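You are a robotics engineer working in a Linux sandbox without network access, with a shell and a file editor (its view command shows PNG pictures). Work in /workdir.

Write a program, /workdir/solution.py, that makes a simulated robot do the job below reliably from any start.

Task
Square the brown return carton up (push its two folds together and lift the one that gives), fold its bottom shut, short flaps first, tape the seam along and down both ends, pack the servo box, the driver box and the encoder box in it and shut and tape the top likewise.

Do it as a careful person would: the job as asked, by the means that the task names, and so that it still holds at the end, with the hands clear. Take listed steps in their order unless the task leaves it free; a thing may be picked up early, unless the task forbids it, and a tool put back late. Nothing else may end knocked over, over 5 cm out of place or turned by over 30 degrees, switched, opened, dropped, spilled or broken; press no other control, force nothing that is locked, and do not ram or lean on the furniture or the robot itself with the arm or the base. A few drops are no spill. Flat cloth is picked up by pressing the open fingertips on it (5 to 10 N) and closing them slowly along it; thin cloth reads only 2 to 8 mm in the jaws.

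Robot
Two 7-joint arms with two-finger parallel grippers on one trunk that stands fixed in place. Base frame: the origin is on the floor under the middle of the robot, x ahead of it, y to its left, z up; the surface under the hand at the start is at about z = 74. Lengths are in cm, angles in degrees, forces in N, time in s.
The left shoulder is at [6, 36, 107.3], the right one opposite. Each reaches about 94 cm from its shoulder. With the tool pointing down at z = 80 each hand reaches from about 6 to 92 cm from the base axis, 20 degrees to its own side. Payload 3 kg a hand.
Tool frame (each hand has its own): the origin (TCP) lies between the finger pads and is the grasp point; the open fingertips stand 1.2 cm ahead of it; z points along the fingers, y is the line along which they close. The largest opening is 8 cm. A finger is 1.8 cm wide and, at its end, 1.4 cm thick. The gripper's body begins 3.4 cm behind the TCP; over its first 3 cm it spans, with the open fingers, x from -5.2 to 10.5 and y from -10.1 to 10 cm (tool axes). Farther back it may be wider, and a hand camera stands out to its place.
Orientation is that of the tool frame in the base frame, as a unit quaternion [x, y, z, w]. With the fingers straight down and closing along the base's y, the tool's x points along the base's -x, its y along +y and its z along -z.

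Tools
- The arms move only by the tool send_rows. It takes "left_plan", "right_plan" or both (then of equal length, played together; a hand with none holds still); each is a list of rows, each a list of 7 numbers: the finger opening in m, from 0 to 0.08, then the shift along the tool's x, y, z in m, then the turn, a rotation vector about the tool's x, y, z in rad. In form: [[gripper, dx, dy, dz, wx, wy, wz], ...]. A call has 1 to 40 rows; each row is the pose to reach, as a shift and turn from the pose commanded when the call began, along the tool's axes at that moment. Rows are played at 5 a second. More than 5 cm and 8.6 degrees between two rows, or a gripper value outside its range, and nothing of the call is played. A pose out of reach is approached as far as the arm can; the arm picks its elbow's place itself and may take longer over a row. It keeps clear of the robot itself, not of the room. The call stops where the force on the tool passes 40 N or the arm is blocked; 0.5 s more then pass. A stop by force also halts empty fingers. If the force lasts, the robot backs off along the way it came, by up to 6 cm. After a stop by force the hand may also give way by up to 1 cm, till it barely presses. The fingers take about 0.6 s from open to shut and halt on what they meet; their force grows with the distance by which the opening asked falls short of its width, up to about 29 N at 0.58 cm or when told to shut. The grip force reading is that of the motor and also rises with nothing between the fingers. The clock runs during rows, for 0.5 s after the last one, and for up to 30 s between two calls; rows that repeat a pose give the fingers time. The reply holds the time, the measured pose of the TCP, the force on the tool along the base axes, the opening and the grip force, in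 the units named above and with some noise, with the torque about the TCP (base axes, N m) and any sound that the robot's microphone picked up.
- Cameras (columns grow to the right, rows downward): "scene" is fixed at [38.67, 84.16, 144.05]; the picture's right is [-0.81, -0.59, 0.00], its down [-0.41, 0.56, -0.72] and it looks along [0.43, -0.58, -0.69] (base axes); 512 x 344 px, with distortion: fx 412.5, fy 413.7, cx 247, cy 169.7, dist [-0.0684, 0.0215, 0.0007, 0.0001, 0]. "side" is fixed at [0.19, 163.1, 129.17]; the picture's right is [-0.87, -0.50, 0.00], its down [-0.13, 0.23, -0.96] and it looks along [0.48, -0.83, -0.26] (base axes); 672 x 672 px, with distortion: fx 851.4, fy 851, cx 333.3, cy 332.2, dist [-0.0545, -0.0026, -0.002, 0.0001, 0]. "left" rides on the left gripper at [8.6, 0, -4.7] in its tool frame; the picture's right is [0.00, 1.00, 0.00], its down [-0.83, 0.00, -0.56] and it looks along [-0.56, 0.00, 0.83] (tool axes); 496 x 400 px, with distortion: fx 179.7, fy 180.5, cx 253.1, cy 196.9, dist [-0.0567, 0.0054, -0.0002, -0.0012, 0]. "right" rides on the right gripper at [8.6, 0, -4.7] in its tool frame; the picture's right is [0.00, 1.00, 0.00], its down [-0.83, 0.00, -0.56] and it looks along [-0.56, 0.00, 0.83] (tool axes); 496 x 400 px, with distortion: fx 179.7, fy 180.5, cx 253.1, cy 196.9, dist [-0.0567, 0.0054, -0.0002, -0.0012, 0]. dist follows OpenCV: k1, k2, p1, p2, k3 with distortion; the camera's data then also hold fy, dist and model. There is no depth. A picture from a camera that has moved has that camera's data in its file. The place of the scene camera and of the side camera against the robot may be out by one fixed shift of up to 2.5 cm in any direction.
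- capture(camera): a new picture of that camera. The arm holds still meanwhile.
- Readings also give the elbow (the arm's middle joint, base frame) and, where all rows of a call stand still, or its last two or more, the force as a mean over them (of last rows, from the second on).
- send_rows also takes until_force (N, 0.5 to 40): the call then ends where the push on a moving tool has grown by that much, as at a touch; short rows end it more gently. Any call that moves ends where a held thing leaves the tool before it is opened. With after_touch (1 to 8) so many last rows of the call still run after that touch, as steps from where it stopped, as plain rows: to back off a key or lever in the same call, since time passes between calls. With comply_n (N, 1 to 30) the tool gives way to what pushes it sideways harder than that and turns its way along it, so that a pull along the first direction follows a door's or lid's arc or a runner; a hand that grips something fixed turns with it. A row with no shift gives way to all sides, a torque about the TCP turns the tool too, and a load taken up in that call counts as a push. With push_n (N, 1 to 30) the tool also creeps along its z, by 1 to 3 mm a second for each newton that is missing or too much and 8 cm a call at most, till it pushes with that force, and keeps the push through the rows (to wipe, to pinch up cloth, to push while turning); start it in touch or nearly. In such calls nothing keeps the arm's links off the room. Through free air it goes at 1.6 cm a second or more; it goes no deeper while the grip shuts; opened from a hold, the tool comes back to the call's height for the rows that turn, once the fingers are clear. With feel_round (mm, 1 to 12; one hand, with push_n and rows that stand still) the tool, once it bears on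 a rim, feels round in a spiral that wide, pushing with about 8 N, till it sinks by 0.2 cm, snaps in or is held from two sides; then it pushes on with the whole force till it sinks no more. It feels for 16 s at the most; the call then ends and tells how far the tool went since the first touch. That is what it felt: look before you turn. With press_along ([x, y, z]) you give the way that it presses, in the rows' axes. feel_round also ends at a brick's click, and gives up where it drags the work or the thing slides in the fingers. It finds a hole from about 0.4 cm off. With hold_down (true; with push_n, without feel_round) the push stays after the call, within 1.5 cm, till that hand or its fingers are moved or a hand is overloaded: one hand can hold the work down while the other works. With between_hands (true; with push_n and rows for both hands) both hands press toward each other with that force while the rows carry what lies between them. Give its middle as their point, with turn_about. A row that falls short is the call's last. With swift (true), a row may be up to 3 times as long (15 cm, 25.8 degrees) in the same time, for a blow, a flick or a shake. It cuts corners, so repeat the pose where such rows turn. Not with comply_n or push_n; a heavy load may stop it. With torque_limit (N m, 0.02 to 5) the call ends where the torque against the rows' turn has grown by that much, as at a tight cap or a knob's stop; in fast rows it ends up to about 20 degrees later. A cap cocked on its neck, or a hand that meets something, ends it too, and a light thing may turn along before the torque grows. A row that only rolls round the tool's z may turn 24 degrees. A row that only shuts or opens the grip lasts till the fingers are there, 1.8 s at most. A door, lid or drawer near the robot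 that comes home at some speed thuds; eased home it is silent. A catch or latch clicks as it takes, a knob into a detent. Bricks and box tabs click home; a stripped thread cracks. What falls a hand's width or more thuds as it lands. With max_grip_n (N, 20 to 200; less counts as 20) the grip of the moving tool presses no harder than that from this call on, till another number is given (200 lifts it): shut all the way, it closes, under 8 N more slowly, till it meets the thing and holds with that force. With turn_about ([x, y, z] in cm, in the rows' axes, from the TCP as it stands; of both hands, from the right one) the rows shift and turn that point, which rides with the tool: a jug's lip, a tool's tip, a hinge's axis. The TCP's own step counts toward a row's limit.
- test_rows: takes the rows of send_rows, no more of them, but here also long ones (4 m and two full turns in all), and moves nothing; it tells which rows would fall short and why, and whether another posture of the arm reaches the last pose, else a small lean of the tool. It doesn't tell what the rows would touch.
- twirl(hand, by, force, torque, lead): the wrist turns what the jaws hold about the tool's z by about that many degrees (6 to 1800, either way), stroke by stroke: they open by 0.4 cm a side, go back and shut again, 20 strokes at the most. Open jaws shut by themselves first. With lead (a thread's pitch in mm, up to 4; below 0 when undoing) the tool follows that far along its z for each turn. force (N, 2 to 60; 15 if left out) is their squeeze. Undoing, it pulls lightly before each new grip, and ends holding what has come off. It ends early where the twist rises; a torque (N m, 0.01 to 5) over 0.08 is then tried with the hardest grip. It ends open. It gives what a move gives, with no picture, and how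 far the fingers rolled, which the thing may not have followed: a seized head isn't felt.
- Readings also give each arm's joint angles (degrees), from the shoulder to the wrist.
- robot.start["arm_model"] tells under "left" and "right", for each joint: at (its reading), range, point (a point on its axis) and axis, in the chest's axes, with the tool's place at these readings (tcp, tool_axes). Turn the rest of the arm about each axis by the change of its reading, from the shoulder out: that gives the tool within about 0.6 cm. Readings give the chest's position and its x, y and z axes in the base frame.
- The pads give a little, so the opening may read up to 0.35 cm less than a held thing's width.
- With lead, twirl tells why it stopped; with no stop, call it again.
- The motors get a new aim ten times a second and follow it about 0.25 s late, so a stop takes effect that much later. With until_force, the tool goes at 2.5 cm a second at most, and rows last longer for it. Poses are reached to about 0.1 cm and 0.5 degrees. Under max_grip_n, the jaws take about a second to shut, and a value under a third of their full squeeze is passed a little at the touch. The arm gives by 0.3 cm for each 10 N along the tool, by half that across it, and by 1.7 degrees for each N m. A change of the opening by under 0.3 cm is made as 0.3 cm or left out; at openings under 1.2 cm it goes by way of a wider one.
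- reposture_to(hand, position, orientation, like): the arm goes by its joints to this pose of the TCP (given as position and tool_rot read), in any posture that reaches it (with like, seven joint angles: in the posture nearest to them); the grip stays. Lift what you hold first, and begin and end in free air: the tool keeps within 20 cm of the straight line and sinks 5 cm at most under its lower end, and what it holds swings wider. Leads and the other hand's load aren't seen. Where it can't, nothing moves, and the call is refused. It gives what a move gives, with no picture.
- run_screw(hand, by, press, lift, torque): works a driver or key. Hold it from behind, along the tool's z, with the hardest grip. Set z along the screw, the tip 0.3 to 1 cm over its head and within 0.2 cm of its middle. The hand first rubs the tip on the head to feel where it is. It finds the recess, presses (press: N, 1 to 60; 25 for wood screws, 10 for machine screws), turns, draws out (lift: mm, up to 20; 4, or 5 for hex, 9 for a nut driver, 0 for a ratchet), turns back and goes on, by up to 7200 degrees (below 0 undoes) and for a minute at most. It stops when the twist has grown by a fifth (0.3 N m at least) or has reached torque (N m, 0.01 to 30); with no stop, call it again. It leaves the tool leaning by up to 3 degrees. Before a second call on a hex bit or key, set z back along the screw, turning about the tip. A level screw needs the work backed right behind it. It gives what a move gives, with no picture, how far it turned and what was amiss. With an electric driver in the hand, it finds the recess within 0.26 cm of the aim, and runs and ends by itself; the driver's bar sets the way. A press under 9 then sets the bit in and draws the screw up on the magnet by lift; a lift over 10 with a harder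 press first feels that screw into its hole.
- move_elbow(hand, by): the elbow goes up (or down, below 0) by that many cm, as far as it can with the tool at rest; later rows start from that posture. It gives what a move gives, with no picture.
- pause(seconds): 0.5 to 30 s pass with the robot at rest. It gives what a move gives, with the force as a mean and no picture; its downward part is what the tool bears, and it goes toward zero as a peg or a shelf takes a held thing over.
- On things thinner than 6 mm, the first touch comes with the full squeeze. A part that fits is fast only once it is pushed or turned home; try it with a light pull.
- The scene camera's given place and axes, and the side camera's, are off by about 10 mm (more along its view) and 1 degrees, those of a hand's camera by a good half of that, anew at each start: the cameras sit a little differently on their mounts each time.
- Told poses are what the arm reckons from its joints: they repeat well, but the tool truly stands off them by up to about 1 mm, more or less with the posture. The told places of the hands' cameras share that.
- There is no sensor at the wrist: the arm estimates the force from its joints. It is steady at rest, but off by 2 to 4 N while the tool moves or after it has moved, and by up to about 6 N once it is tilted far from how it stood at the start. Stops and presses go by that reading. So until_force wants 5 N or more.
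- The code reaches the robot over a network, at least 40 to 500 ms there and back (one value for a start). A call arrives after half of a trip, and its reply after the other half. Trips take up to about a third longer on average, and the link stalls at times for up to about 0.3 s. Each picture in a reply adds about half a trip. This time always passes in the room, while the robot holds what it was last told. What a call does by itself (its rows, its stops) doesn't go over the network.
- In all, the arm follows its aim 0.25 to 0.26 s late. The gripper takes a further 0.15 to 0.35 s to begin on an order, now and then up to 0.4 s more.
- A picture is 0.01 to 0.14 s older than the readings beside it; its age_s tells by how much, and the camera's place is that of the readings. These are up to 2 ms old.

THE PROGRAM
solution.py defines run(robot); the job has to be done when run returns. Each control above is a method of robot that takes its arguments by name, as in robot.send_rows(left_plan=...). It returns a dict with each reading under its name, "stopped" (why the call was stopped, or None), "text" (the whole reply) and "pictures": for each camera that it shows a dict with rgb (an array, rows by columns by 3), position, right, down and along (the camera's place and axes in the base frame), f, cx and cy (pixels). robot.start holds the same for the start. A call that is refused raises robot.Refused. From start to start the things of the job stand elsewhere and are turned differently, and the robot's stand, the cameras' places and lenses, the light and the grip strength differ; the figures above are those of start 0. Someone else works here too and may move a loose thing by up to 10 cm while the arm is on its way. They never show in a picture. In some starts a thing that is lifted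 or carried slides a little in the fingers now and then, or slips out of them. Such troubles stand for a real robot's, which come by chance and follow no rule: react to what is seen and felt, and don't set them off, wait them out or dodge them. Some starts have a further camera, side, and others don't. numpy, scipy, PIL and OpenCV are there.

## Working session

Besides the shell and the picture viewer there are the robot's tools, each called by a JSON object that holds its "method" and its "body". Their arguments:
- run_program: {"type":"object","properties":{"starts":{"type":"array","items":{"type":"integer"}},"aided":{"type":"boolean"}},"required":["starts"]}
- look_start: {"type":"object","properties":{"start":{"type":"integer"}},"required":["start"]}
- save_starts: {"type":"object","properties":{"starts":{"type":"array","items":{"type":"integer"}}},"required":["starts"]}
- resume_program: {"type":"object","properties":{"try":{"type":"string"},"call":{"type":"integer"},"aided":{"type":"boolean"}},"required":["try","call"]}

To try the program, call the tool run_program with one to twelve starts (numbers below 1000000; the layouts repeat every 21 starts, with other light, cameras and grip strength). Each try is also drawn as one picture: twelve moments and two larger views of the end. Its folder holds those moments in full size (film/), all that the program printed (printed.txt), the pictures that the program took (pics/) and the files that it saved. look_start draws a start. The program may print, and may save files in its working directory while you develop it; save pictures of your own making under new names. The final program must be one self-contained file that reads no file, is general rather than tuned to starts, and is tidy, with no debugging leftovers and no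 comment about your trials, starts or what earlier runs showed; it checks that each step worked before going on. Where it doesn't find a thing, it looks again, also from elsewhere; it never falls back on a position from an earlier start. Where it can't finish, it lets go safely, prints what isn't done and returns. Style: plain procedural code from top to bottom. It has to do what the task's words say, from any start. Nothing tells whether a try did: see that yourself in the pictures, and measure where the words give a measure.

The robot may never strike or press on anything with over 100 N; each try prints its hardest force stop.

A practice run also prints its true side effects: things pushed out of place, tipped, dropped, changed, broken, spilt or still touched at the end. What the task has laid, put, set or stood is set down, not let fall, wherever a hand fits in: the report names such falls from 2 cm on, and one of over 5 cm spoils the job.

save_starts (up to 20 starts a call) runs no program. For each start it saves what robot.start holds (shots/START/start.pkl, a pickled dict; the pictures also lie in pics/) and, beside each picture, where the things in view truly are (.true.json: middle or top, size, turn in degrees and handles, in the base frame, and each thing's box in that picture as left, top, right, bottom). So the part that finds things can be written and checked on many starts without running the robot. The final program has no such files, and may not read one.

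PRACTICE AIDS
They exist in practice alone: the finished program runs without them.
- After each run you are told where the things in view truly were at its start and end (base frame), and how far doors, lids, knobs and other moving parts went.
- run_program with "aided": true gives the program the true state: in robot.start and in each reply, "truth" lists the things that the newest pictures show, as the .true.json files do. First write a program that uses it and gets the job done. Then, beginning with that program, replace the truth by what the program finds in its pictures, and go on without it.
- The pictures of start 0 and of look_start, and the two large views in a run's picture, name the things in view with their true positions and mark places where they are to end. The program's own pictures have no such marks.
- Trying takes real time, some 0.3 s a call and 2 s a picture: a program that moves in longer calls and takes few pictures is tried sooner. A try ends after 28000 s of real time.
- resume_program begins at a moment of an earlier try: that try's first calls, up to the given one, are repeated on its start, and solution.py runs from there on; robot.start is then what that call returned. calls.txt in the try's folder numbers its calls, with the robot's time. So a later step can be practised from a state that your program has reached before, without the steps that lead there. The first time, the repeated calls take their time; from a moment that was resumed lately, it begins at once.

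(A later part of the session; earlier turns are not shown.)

```bash
cd /workdir; wc -l src/*.py; ls runs | tail -20
```

```text
  242 src/a_base.py
  102 src/b_look.py
  119 src/b_model.py
  279 src/b_things.py
  780 src/c_job.py
 1522 total
070_start14
071_start13
071_start14
071_start15
071_start16
072_start13
073_start0
073_start1
073_start17
073_start18
073_start19
073_start20
074_start107
074_start108
074_start109
074_start110
074_start111
074_start112
074_start113
074_start114
```

```bash
cd /workdir; cat src/a_base.py
```

```text
"""Squares up the return carton, tapes its bottom, packs the three boxes and tapes its top.

Lengths are in cm, angles in degrees, forces in N; places are in the base frame.
A pose is a pair: the place of the TCP and the matrix of the tool's axes.
"""
import itertools
import math
from functools import partial
from types import SimpleNamespace

import cv2
import numpy as np
from scipy.ndimage import map_coordinates, maximum_filter
from scipy.optimize import least_squares
from scipy.spatial.transform import Rotation

X, Y, Z = np.eye(3)
HANDS = ('left', 'right')
SIDE = {'left': 1, 'right': -1}
SHOULDER = {'left': np.array([6.0, 36.0, 107.3]), 'right': np.array([6.0, -36.0, 107.3])}
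REST = {'left': np.array([58.0, 46.0, 106.0]), 'right': np.array([56.0, -18.0, 106.0])}
DOWN = np.diag([-1.0, 1.0, -1.0])
TIP = 1.2                # the fingertips stand this far ahead of the TCP
FINGER_WIDTH, FINGER_THICKNESS = 1.8, 1.4
TABLE = 74.0
SITE_Y = 18.0            # both hands reach the work here

# The carton: hinge to hinge, and the thickness of its board.
LENGTH, WIDTH, WALL, FLAP, BOARD = 20.0, 14.0, 9.1, 7.15, 0.37
# Height of the long flaps' hinges; those of the short flaps lie one board lower.
RIM = {'bottom': TABLE + 16.2, 'top': TABLE + 9.3}
FLOOR = TABLE + 0.8
BOXES = {'servo box': (10.5, 5.2, 4.2), 'driver box': (8.5, 4.6, 3.0), 'encoder box': (8.0, 5.0, 3.4)}

now = SimpleNamespace()    # what is known of the robot and of the things; run fills it in


class Trouble(Exception):
    """A step did not work."""


# ------------------------------------------------------------------ geometry

def sin(degrees):
    return math.sin(math.radians(degrees))


def cos(degrees):
    return math.cos(math.radians(degrees))


def unit(vector):
    return np.asarray(vector, float) / np.linalg.norm(vector)


def turned(axis, degrees):
    return Rotation.from_rotvec(unit(axis) * math.radians(degrees)).as_matrix()


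def heading(yaw):
    return np.array([cos(yaw), sin(yaw), 0.0])


def yaw_of(vector):
    return math.degrees(math.atan2(vector[1], vector[0]))


def wrapped(angle, period=360.0):
    return (angle + period / 2) % period - period / 2


def at_height(point, height):
    return np.array([point[0], point[1], height], float)


def tool_axes(fingers, camera_side):
    z = unit(fingers)
    x = unit(camera_side - z * (camera_side @ z))
    return np.column_stack([x, np.cross(z, x), z])


def leaning(wrist_side, lean, camera_side):
    """Tool axes with the fingers down and the wrist leaning over toward wrist_side."""
    return tool_axes(-Z * cos(lean) - wrist_side * sin(lean), camera_side)


def tips_at(point, axes):
    return point - TIP * axes[:, 2], axes


def shifted(pose, shift):
    return pose[0] + shift, pose[1]


def lean_and_spin(hand, pose, wrist=-45.0):
    """Splits the tool's turn into a lean and a spin about the vertical, with the last joint near that angle."""
    turn = Rotation.from_matrix(pose[1] @ DOWN)
    _, _, z, w = turn.as_quat()
    near = yaw_of(pose[0] - SHOULDER[hand]) + wrist * SIDE[hand]
    spin = near + wrapped(2 * math.degrees(math.atan2(z, w)) - near)
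    return (turn * Rotation.from_rotvec(-Z * math.radians(spin))).as_rotvec(), spin


def stretch(hand, pose):
    """How far the wrist is from the shoulder, 1 being about as far as the arm reaches."""
    flange = pose[0] - 21.0 * pose[1][:, 2] - SHOULDER[hand]
    along = flange @ pose[1][:, 2]
    return math.hypot(np.linalg.norm(flange - along * pose[1][:, 2]) - 8.8, along) / 69.5


def within_reach(hand, pose):
    wrist = SIDE[hand] * (lean_and_spin(hand, pose)[1] - yaw_of(pose[0] - 21.0 * pose[1][:, 2] - SHOULDER[hand]))
    return stretch(hand, pose) < 1 and -198 < wrist < 108


def drawn_in(hand, pose):
    """That pose, brought toward the shoulder if it is too far from it."""
    while stretch(hand, pose) > 1.01:
        pose = shifted(pose, 0.5 * unit(SHOULDER[hand] - pose[0]))
    return pose


# ------------------------------------------------------------------ motion

def take(reply):
    """Keeps the readings and the sounds of a reply."""
    now.readings.update(reply)
    for line in reply['text'].splitlines():
        if line.startswith('heard:'):
            now.heard += [sound.strip() for sound in line[6:].split(',')]
    return reply


def measured(hand):
    return (np.array(now.readings[hand + '_position'], float),
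            Rotation.from_quat(now.readings[hand + '_tool_rot']).as_matrix())


def force(hand):
    return np.array(now.readings[hand + '_force'], float)


def corners(hand, poses):
    """Place, lean and spin, as one vector, of the present pose and of each of the given ones."""
    lean, spin = lean_and_spin(hand, now.pose[hand], now.readings[hand + '_joint angles'][6])
    vectors = [np.r_[now.pose[hand][0], lean, spin]]
    for pose in poses:
        lean, within_range = lean_and_spin(hand, pose)
        change = wrapped(within_range - spin)
        spin = spin + change if abs(change) < 30 else within_range
        vectors.append(np.r_[pose[0], lean, spin])
    return np.array(vectors)


def follow(step=4.0, turn=8.0, until_force=None, **waypoints):
    """Moves the named hands together through their lists of poses; tells whether a touch ended it."""
    ways = {hand: corners(hand, poses) for hand, poses in waypoints.items()}
    legs = np.diff(list(ways.values()), axis=1)
    turns = np.degrees(np.linalg.norm(legs[..., 3:6], axis=2)) + abs(legs[..., 6])
    counts = np.maximum(np.linalg.norm(legs[..., :3], axis=2) / step, turns / turn).max(axis=0)
    counts = np.maximum(1, np.ceil(counts - 1e-6)).astype(int)
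    paths = {}
    for hand, way in ways.items():
        rows = np.vstack([np.linspace(way[i], way[i + 1], count + 1)[1:] for i, count in enumerate(counts)])
        paths[hand] = [(row[:3], Rotation.from_rotvec(row[3:6]).as_matrix() @ turned(Z, row[6]) @ DOWN) for row in rows]
    options = {'until_force': until_force} if until_force else {}
    for first in range(0, counts.sum(), 40):
        plans = {}
        for hand, path in paths.items():
            place, axes = now.pose[hand]
            plans[hand + '_plan'] = [
                [now.opening[hand] / 100, *map(float, axes.T @ (pose[0] - place) / 100),
                 *map(float, Rotation.from_matrix(axes.T @ pose[1]).as_rotvec())] for pose in path[first:first + 40]]
            now.pose[hand] = path[first:first + 40][-1]
        stopped = take(now.robot.send_rows(**plans, **options))['stopped']
        short = [hand for hand in paths if np.linalg.norm(measured(hand)[0] - now.pose[hand][0]) > 2.0]
        if stopped or short:
            now.pose.update({hand: measured(hand) for hand in paths})
            if until_force and stopped:
                return True
            raise Trouble(stopped or 'the %s hand fell short of its place' % short[0])
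    return False


def move(hand, *poses, **options):
    return follow(**{hand: poses}, **options)


def move_both(*pairs, **options):
    follow(left=[pair[0] for pair in pairs], right=[pair[1] for pair in pairs], **options)


def both_shifted(pair, shift):
    return [shifted(pose, shift) for pose in pair]


def set_jaws(hand, opening, max_grip=200):
    now.opening[hand] = opening
    take(now.robot.send_rows(**{hand + '_plan': [[opening / 100, 0, 0, 0, 0, 0, 0]] * 2}, max_grip_n=max_grip))
    return now.readings[hand + '_opening']


def over_the_top(hand, pose, height):
    """Waypoints: straight up, across at that height or more, and down to the pose."""
    now.pose[hand] = measured(hand)
    return [drawn_in(hand, (at_height(place, max(place[2], height)), axes)) for place, axes in (now.pose[hand], pose)] + [pose]


def travel(hand, pose, height=102.0):
    move(hand, *over_the_top(hand, pose, height))


def travel_both(pair, height=102.0):
    follow(**{hand: over_the_top(hand, pose, height) for hand, pose in zip(HANDS, pair)})


def raise_elbow(hand):
    """Brings an elbow that has strayed to one side back over the arm."""
    joints = now.readings[hand + '_joint angles']
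    if abs(joints[2]) < 20:
        return
    bearing = yaw_of(now.pose[hand][0] - SHOULDER[hand])
    like = [bearing, 25.0, 0.0, 95.0, 0.0, 60.0, SIDE[hand] * (lean_and_spin(hand, now.pose[hand])[1] - bearing)]
    try:
        take(now.robot.reposture_to(hand=hand, position=now.pose[hand][0].tolist(), like=like,
                                    orientation=Rotation.from_matrix(now.pose[hand][1]).as_quat().tolist()))
    except now.robot.Refused:
        return
    now.pose[hand] = measured(hand)


def rest(hand):
    now.opening[hand] = 8.0
    travel(hand, (REST[hand], DOWN))
    raise_elbow(hand)


def rest_both():
    now.opening.update(left=8.0, right=8.0)
    travel_both([(REST[hand], DOWN) for hand in HANDS])
    for hand in HANDS:
        raise_elbow(hand)
```

```bash
cd /workdir; sed -n 1,400p src/c_job.py
```

```text
# ------------------------------------------------------------------ the boxes

def box_axes(camera_yaw, raise_camera, roll=0.0):
    """Tool axes with the camera toward that yaw and raised, then rolled about the camera's heading."""
    side = heading(camera_yaw)
    return turned(side, roll) @ leaning(-side, raise_camera, side)


def box_grip(hand, box, height, tilts):
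    """The first grip across the box, among those tilts, that the hand reaches, or None."""
    yaws = sorted((box.yaw, box.yaw + 180), key=lambda yaw: abs(wrapped(yaw - 180 + 45 * SIDE[hand])))
    for raise_camera, roll in tilts:
        for yaw in yaws:
            pose = tips_at(at_height(box.centre, height), box_axes(yaw, raise_camera, roll))
            if within_reach(hand, pose) and within_reach(hand, shifted(pose, 8 * Z)):
                return SimpleNamespace(pose=pose, yaw=yaw, raise_camera=raise_camera)
    return None


def pick_up(hand, name, pose, width):
    """Comes down with open jaws to that pose and shuts them on a thing of that width, if it still lies there."""
    now.opening[hand] = min(width + (2.8 if name == GUN else 2.2), 8.0)
    travel(hand, shifted(pose, 5 * Z), pose[0][2] + 10)
    if not still_there(photo(hand), name):
        raise Trouble('the %s has been moved' % name)
    if move(hand, pose, step=0.5, until_force=12):
        raise Trouble('the fingers came down on the ' + name)
    if abs(set_jaws(hand, 0.0, max_grip=200 if name == GUN else 20) - width) > 0.5:
        set_jaws(hand, width + 2.2)
        raise Trouble('the jaws missed the ' + name)
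    now.held[hand] = SimpleNamespace(name=name, pose=pose, width=width)


def release(hand, gap):
    set_jaws(hand, now.held.pop(hand).width + gap)


def put_down(hand, pose, height):
    """Carries what the hand holds to that pose, lifted by that height, and leaves it there."""
    name = now.held[hand].name
    move(hand, *over_the_top(hand, shifted(pose, 1.2 * Z), pose[0][2] + height), step=2.5, turn=5)
    move(hand, pose, step=0.4, until_force=14)
    release(hand, 2.2)
    move(hand, shifted(now.pose[hand], 8 * Z))
    now.seen[name] = thing_at(pose[0] + 4 * (name == GUN) * X, 0.0)


def shift_box(name, box):
    """Sets a box down beside the work, its length pointing away from the robot."""
    hand = hand_for(box.centre)
    height = TABLE + max(1.5, BOXES[name][2] - 2.2)
    tilts = sorted(((up, roll) for up in (0, 10, 20, 30, -10) for roll in (0, 8, -8, 16, -16)),
                   key=lambda tilt: abs(tilt[0]) + 2 * abs(tilt[1]))
    grip = box_grip(hand, box, height, tilts)
    if grip is None:
        raise Trouble('the %s is out of reach' % name)
    axes = box_axes(0 if abs(wrapped(grip.yaw)) < 90 else 180, grip.raise_camera)
    pick_up(hand, name, grip.pose, BOXES[name][1])
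    put_down(hand, tips_at(at_height(free_place(hand, name, box), height + 0.1), axes), 5.0)


def free_place(hand, name, box):
    """The nearest place beside the work that is clear of the other boxes."""
    if hand == 'right':
        return np.array([now.site[0] - 3, -18.5, 0.0])
    places = [np.array([now.site[0] + x, y, 0.0]) for x in (-1, 6, 13) for y in range(58, 78, 3)]
    others = [now.seen[other].centre for other in BOXES if other != name and other in now.seen]
    places = [place for place in places if all(np.linalg.norm(place - other) > 11.5 for other in others)]
    return min(places, key=lambda place: np.linalg.norm(place - box.centre) + 3 * place[0])


def in_the_way(name, box):
    length, width, _ = BOXES[name]
    half_x = (length * abs(cos(box.yaw)) + width * abs(sin(box.yaw))) / 2
    half_y = (length * abs(sin(box.yaw)) + width * abs(cos(box.yaw))) / 2
    beside = box.centre[1] - SITE_Y
    if beside < 0:
        return beside + half_y > -33.0
    return beside - half_y < (30.0 if box.centre[0] - half_x < now.site[0] + 13 else 22.0)


def move_aside(name):
    if name in now.seen and not in_the_way(name, now.seen[name]):
        return
    box = find(name)
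    if in_the_way(name, box):
        shift_box(name, box)
        if in_the_way(name, find(name)):
            raise Trouble('the %s is still in the way' % name)
    rest(hand_for(box.centre))


# Along the carton from its middle, the hand's roll, and the fingertips' height over the carton's floor.
PACKING = {'servo box': (5.3, 22, 3.7), 'driver box': (-5.7, -16, 3.1), 'encoder box': (-0.9, -3, 3.75)}


def look_inside(hand, carton, name):
    """Notes where that box lies on the carton's floor, if it does, and where those packed before lie now."""
    views = [look_down(hand, carton.centre, back, 27, bearing) for back, bearing in ((4, -45 * SIDE[hand]), (8, 0))]
    for other in [*now.packed, name]:
        lid = shape_of(other, FLOOR - 0.1)()
        lid[0][0, 2] += lid[0][3, 2] - 0.02
        lid[0][3, 2] = 0.02
        place, reach = (now.packed[other], 1.8) if other in now.packed else (carton.centre, (4.2, 7.8))
        guesses = search(views, lambda: lid, np.r_[place[:2], 0.0], reach, np.arange(0, 360, 6), keep=8)
        guesses = [guess for guess in guesses
                   if all(math.dist(guess[:2], now.packed[known][:2]) > 3 for known in now.packed if known != other)]
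        score, fit = best_fit(views, lambda: lid, guesses[:4], [2, 2, 10]) if guesses else (0, None)
        if score > 0.62:
            now.packed[other] = at_height(fit, 0.0)
    return name in now.packed


def packing_pose(name, carton):
    along, roll, height = PACKING[name]
    if name == 'encoder box':    # between the two others, with room for a finger beside the higher one
        low, high = ((now.packed[other] - carton.centre) @ carton.along + side * (BOXES[other][1] + BOXES[name][1]) / 2
                     for other, side in (('driver box', 1), ('servo box', -1)))
        along = min(low + 0.65, (low + high) / 2)
    return tips_at(at_height(carton.centre + along * carton.along + 0.4 * carton.across, FLOOR + height),
                   box_axes(yaw_of(carton.across), 9, roll))


def pack(name):
    """Lowers a box into the carton, lying across it, until the hand's body is nearly on the rim."""
    dropped = now.broken_off and not now.carton.views
    carton = find_carton()
    if dropped:
        rest('right')
        if look_inside('left', carton, name):
            return rest('left')
    rest_both()
    for _ in range(2):
        box = find(name)
        hand = hand_for(box.centre)
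        grip = box_grip(hand, box, TABLE + BOXES[name][2] - 1.05, [(9, 0)])
        if grip:
            break
        shift_box(name, box)
    else:
        raise Trouble('the %s is out of reach' % name)
    pick_up(hand, name, grip.pose, BOXES[name][1])
    expect_folds(carton.folds)
    down = packing_pose(name, carton)
    above = at_height(down[0], RIM['top'] + 10), down[1]
    move(hand, shifted(grip.pose, Z), step=0.5)
    move(hand, (at_height(grip.pose[0], above[0][2]), grip.pose[1]), above, step=3, turn=6)
    move(hand, down, step=0.5, until_force=9)
    if now.pose[hand][0][2] > down[0][2] + 1.2:
        raise Trouble('the %s did not go into the carton' % name)
    release(hand, 0.6)
    move(hand, shifted(now.pose[hand], 2 * Z - down[1][:, 2]), step=0.6)
    move(hand, shifted(now.pose[hand], 12 * Z), step=2)
    if not look_inside(hand, carton, name):
        raise Trouble('the %s was not seen in the carton' % name)
    rest(hand)


# ------------------------------------------------------------------ the tape gun

GUN_GRIP = np.array([-4.3, -1.8, 0.0])    # in the gun's frame: x to its head, z up while it lies
GUN_ROLLER = np.array([14.15, -5.15, 0.0])
GUN_HEIGHT = TABLE + 2.9
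GUN_IN_HAND = turned(Y, 17.5) @ DOWN    # the gun's weight swings its handle up against the camera


def gun_grip(gun):
    axes = turned(Z, gun.yaw)
    return at_height(gun.centre + axes @ GUN_GRIP, GUN_HEIGHT), axes @ leaning(-X, 16.5, -X)


def take_gun():
    if 'right' not in now.held:
        gun = find(GUN)
        pick_up('right', GUN, gun_grip(gun), 2.25)
        now.gun_home = now.gun_home or gun
        move('right', shifted(now.pose['right'], 2.5 * Z), step=0.5)


def lay_gun(place):
    """Sees to it that the gun lies at that place."""
    for _ in range(3):
        if 'right' in now.held:
            put_down('right', gun_grip(place), 2.5)
        gun = find(GUN)
        if now.gun_home and np.linalg.norm(gun.centre - place.centre) < 2.5 and abs(wrapped(gun.yaw - place.yaw)) < 12:
            return rest('right')
        take_gun()
    raise Trouble('the tape gun does not lie where it should')


def gun_park():
    return thing_at([now.site[0] + 18, -7.5], 0.0)


def park_gun():
    take_gun()
    lay_gun(gun_park())


def roller_at(point, seam, slope):
    """The right hand's pose with the gun's roller there and its handle sloping from upright toward seam."""
    head = -Z * cos(slope) - seam * sin(slope)
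    back = -seam * cos(slope) + Z * sin(slope)
    gun_axes = np.column_stack([head, back, np.cross(head, back)])
    return point - gun_axes @ (GUN_ROLLER - GUN_GRIP), gun_axes @ GUN_IN_HAND.T


# ------------------------------------------------------------------ squaring and turning the carton

SLIT, AJAR = 2.0, 15.0    # angles between the walls: of the flat carton, and of one that is barely open


def drag_flat():
    """Slides the flat carton to the site, with its bottom flaps toward the robot."""
    for _ in range(8):
        flat = find(FLAT)
        turn = wrapped(-90 - flat.yaw)
        if abs(turn) < 4 and np.linalg.norm(flat.centre - now.site) < 1.5:
            return flat
        end = DOWN if turn > -100 else turned(Z, 180) @ DOWN
        start = turned(Z, -turn) @ end
        travel('left', tips_at(at_height(flat.centre, TABLE + 2.8), start), TABLE + 14)
        if not move('left', tips_at(at_height(flat.centre, TABLE), start), until_force=6):
            raise Trouble('the flat carton was not felt')
        height = now.pose['left'][0][2] - 0.4
        on_the_way = [(at_height(now.site, height), start)] if abs(turn) > 40 else []
        move('left', (at_height(flat.centre, height), start), *on_the_way, (at_height(now.site, height), end),
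             step=1.5, turn=4)
        move('left', shifted(now.pose['left'], 12 * Z))
        now.seen[FLAT] = thing_at(now.site, -90.0)
    raise Trouble('the flat carton would not slide to its place')


def on_folds(corner, e, angle, gap, opened):
    """Both hands at the folds of the tube when it is open by that angle, with that gap at each.

    corner is the right hinge of the wall on the table, and e points to the right along that wall.
    A flat tube only gives where fingertips' edges bear on it at the height of its hinges. If it had
    already been opened a little, the right fingers bear on it with their sides, and if farther, end on.
    """
    tip_up = np.interp(angle, [85, 100, 135], [0, 8, 22])
    to_left = LENGTH * (Z * sin(tip_up) - e * cos(tip_up))
    to_right = WIDTH * (e * cos(angle - tip_up) + Z * sin(angle - tip_up))
    line = unit(to_right - to_left)
    left_axes = leaning(-e, np.interp(angle, [10, 50, 75, 100, 135], [6, 20, 26, 42, 62]), -e)
    left = corner + to_left + np.interp(angle, [30, 90], [-0.04, 0.8]) * (1 - tip_up / 22) * Z
    left += FINGER_WIDTH / 2 * left_axes[:, 0] - gap * (e if angle < 50 else line)
    right_axes = leaning(e, 60 if opened > AJAR else 12, -e)
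    edge = -FINGER_WIDTH / 2 * right_axes[:, 0] - (0.14 if opened <= SLIT else 0.7) * Z
    right = corner + to_right + (0.2 * line if opened > AJAR else edge) + gap * line
    return tips_at(left, left_axes), tips_at(right, right_axes)


def feel_table(hand, pose):
    """Touches the table under that pose; tells how much higher it lies than reckoned."""
    lowest = (pose[0] + TIP * pose[1][:, 2])[2] - FINGER_WIDTH / 2 * abs(pose[1][2, 0])
    touching = shifted(pose, (TABLE - lowest) * Z)
    move(hand, shifted(touching, 0.5 * Z), step=1.5)
    touched = move(hand, shifted(touching, -0.6 * Z), step=0.07, until_force=6)
    error = measured(hand)[0][2] - touching[0][2]
    move(hand, shifted(touching, (error + 0.3) * Z))
    if not touched or abs(error) > 0.45:
        raise Trouble('the table was not felt beside the fold')
    return error


def push_folds(centre, e, opened, most, least):
    """Pushes the folds together until the tube is open by most, and follows them back to least."""
    def hands(angle, gap):
        slid = WIDTH * (cos(opened) - cos(np.clip(angle, opened, max(opened, 60))))
        return [shifted(pose, error * Z) for pose, error in zip(on_folds(corner + slid * e, e, angle, gap, opened), errors)]

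    def sweep(start, end):
        move_both(*[hands(angle, np.interp(angle, [10, 40, 90], [-0.75, -0.6, -0.3]))
                    for angle in np.linspace(start, end, int(abs(end - start) / 3) + 2)[1:]])

    def squeeze():
        return (force('right') - force('left') - free) @ e / 2

    corner = at_height(centre, TABLE + BOARD) + e * (LENGTH - WIDTH * cos(opened)) / 2
    errors = [0.0, 0.0]
    rest_both()
    now.opening.update(left=4.0, right=4.0)
    travel_both(both_shifted(hands(opened, 1.8), 5 * Z), TABLE + 16 + WIDTH * sin(opened))
    errors = [feel_table(hand, pose) if hand == 'left' or opened <= SLIT else 0.0
              for hand, pose in zip(HANDS, hands(opened, 1.8))]
    move_both(hands(opened, 1.2), step=1.3 if opened > AJAR else 0.3)
    free = force('right') - force('left')
    angle = opened + 6
    move_both(hands(opened, -0.55), hands(angle, -0.75), step=0.2)
    if opened <= AJAR:
        first = squeeze()
        if first < 4:
            raise Trouble('the folds were not felt')
        sweep(angle, 26)
        angle = 26
        if squeeze() > first + 5:
            sweep(angle, opened)
            move_both(hands(opened, 1.5), step=0.5)
            raise Trouble('the folds did not give')
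    expect('open')
    sweep(angle, most)
    sweep(most, least)
    left, right = hands(least - 16, 2.5)
    move_both((shifted(left, 2 * Z), shifted(right, 3 * Z)), step=1)


def square_up():
    """Lifts the fold that gives, then bends the creases past square so that the tube stays open."""
    for _ in range(5):
        tube = now.carton and find_carton()
        opened = 90 + tube.shear if tube else SLIT
        if opened > 74:
            return
        if opened > AJAR:
            push_folds(tube.centre, -tube.along, opened, 135, 86)
        elif opened > 6:
            push_folds(tube.centre, -tube.along, opened, 66, 30)
        else:
            now.carton = None
            flat = drag_flat()
            push_folds(flat.centre, flat.along, SLIT, 66, 30)
    raise Trouble('the carton sprang back')


def roll_over(carton, start, end, rolls, lean=8.0, opening=4.0, lift=5.0):
    """Holds the carton between both hands at its short walls and rolls it a quarter turn away from the robot.

    start and end are the places of the middle between the hands before and after; it ends square to the robot.
    """
    def hands(middle, half, roll):
        along = heading(np.interp(roll, rolls, [carton.yaw, 90]))
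        return [tips_at(middle + out * (half + FINGER_WIDTH / 2 * sin(lean)),
                        turned(along, roll) @ leaning(out, 90 - lean, Z)) for out in (along, -along)]

    half = LENGTH / 2 + BOARD
    now.opening.update(left=opening, right=opening)
    travel_both(hands(start + 12 * Z, half + 3.5, rolls[0]))
    move_both(hands(start, half + 2.5, rolls[0]), step=3)
    move_both(hands(start, half + 0.8, rolls[0]), step=0.6)
    before = force('left') - force('right')
    for squeeze in np.arange(0.1, 1.4, 0.2):
        move_both(hands(start, half - squeeze, rolls[0]), step=0.4)
        if (force('left') - force('right') - before) @ carton.along / 2 > 7:
            break
    else:
        raise Trouble('the carton was not felt between the hands')
    move_both(*[hands(start + (end + Z - start) * k + Z * lift * sin(180 * k) ** 0.6, half - squeeze,
                      np.interp(k, [0.05, 0.9], rolls)) for k in np.linspace(0, 1, 25)[1:]])
    move_both(hands(end, half - squeeze, rolls[1]), step=0.3)
    move_both(hands(end, half + 2.5, rolls[1]), step=0.7)
    move_both(hands(end + 14 * Z, half + 4, rolls[1]))


def check_state(state):
    if find_carton().state != state:
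        raise Trouble('the carton did not roll over')


def stand_bottom_up():
    tube = find_carton()
    if tube.state == 'open':
        expect('bottom', UNFOLDED)
        roll_over(tube, at_height(tube.centre, TABLE + 10), at_height(now.site + 2.63 * X, TABLE + 11.6), (-45, 45))
    check_state('bottom')


def lay_on_wall():
    carton = find_carton()
    if carton.state == 'bottom':
        expect('half shut')
        roll_over(carton, at_height(carton.centre - 2.6 * carton.across, TABLE + 11.6), at_height(now.site, TABLE + 10),
                  (-45, 45))
    check_state('half shut')


def stand_upright():
    carton = find_carton()
    if carton.state == 'half shut':
        place = now.site - 0.8 * X - 3 * Y    # here the right hand reaches into its middle
        expect('top', UNFOLDED, place)
        roll_over(carton, at_height(carton.centre - 1.6 * carton.across, TABLE + 10.9),
                  at_height(place + 3.5 * X, TABLE + 6.9), (-78, 12), lean=14, opening=2.5, lift=3.5)
    check_state('top')


# ------------------------------------------------------------------ the flaps

def on_flap(hinge, out, fold, lean, radius, camera_side, faces=(-FINGER_WIDTH / 2, FINGER_WIDTH / 2), board=BOARD):
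    """The pose in which a finger bears from the side out on a flap that is folded in by that angle.

    faces tells how far the finger's outer and inner face lie inward of the tool's axis.
    """
    up_flap, off_flap = Z * cos(fold) - out * sin(fold), out * cos(fold) + Z * sin(fold)
    up_finger, inward = Z * cos(lean) + out * sin(lean), Z * sin(lean) - out * cos(lean)
    outer, inner = faces
    if fold < -lean:
        tips = FLAP * up_flap - (FLAP - radius) * up_finger - inner * inward
```

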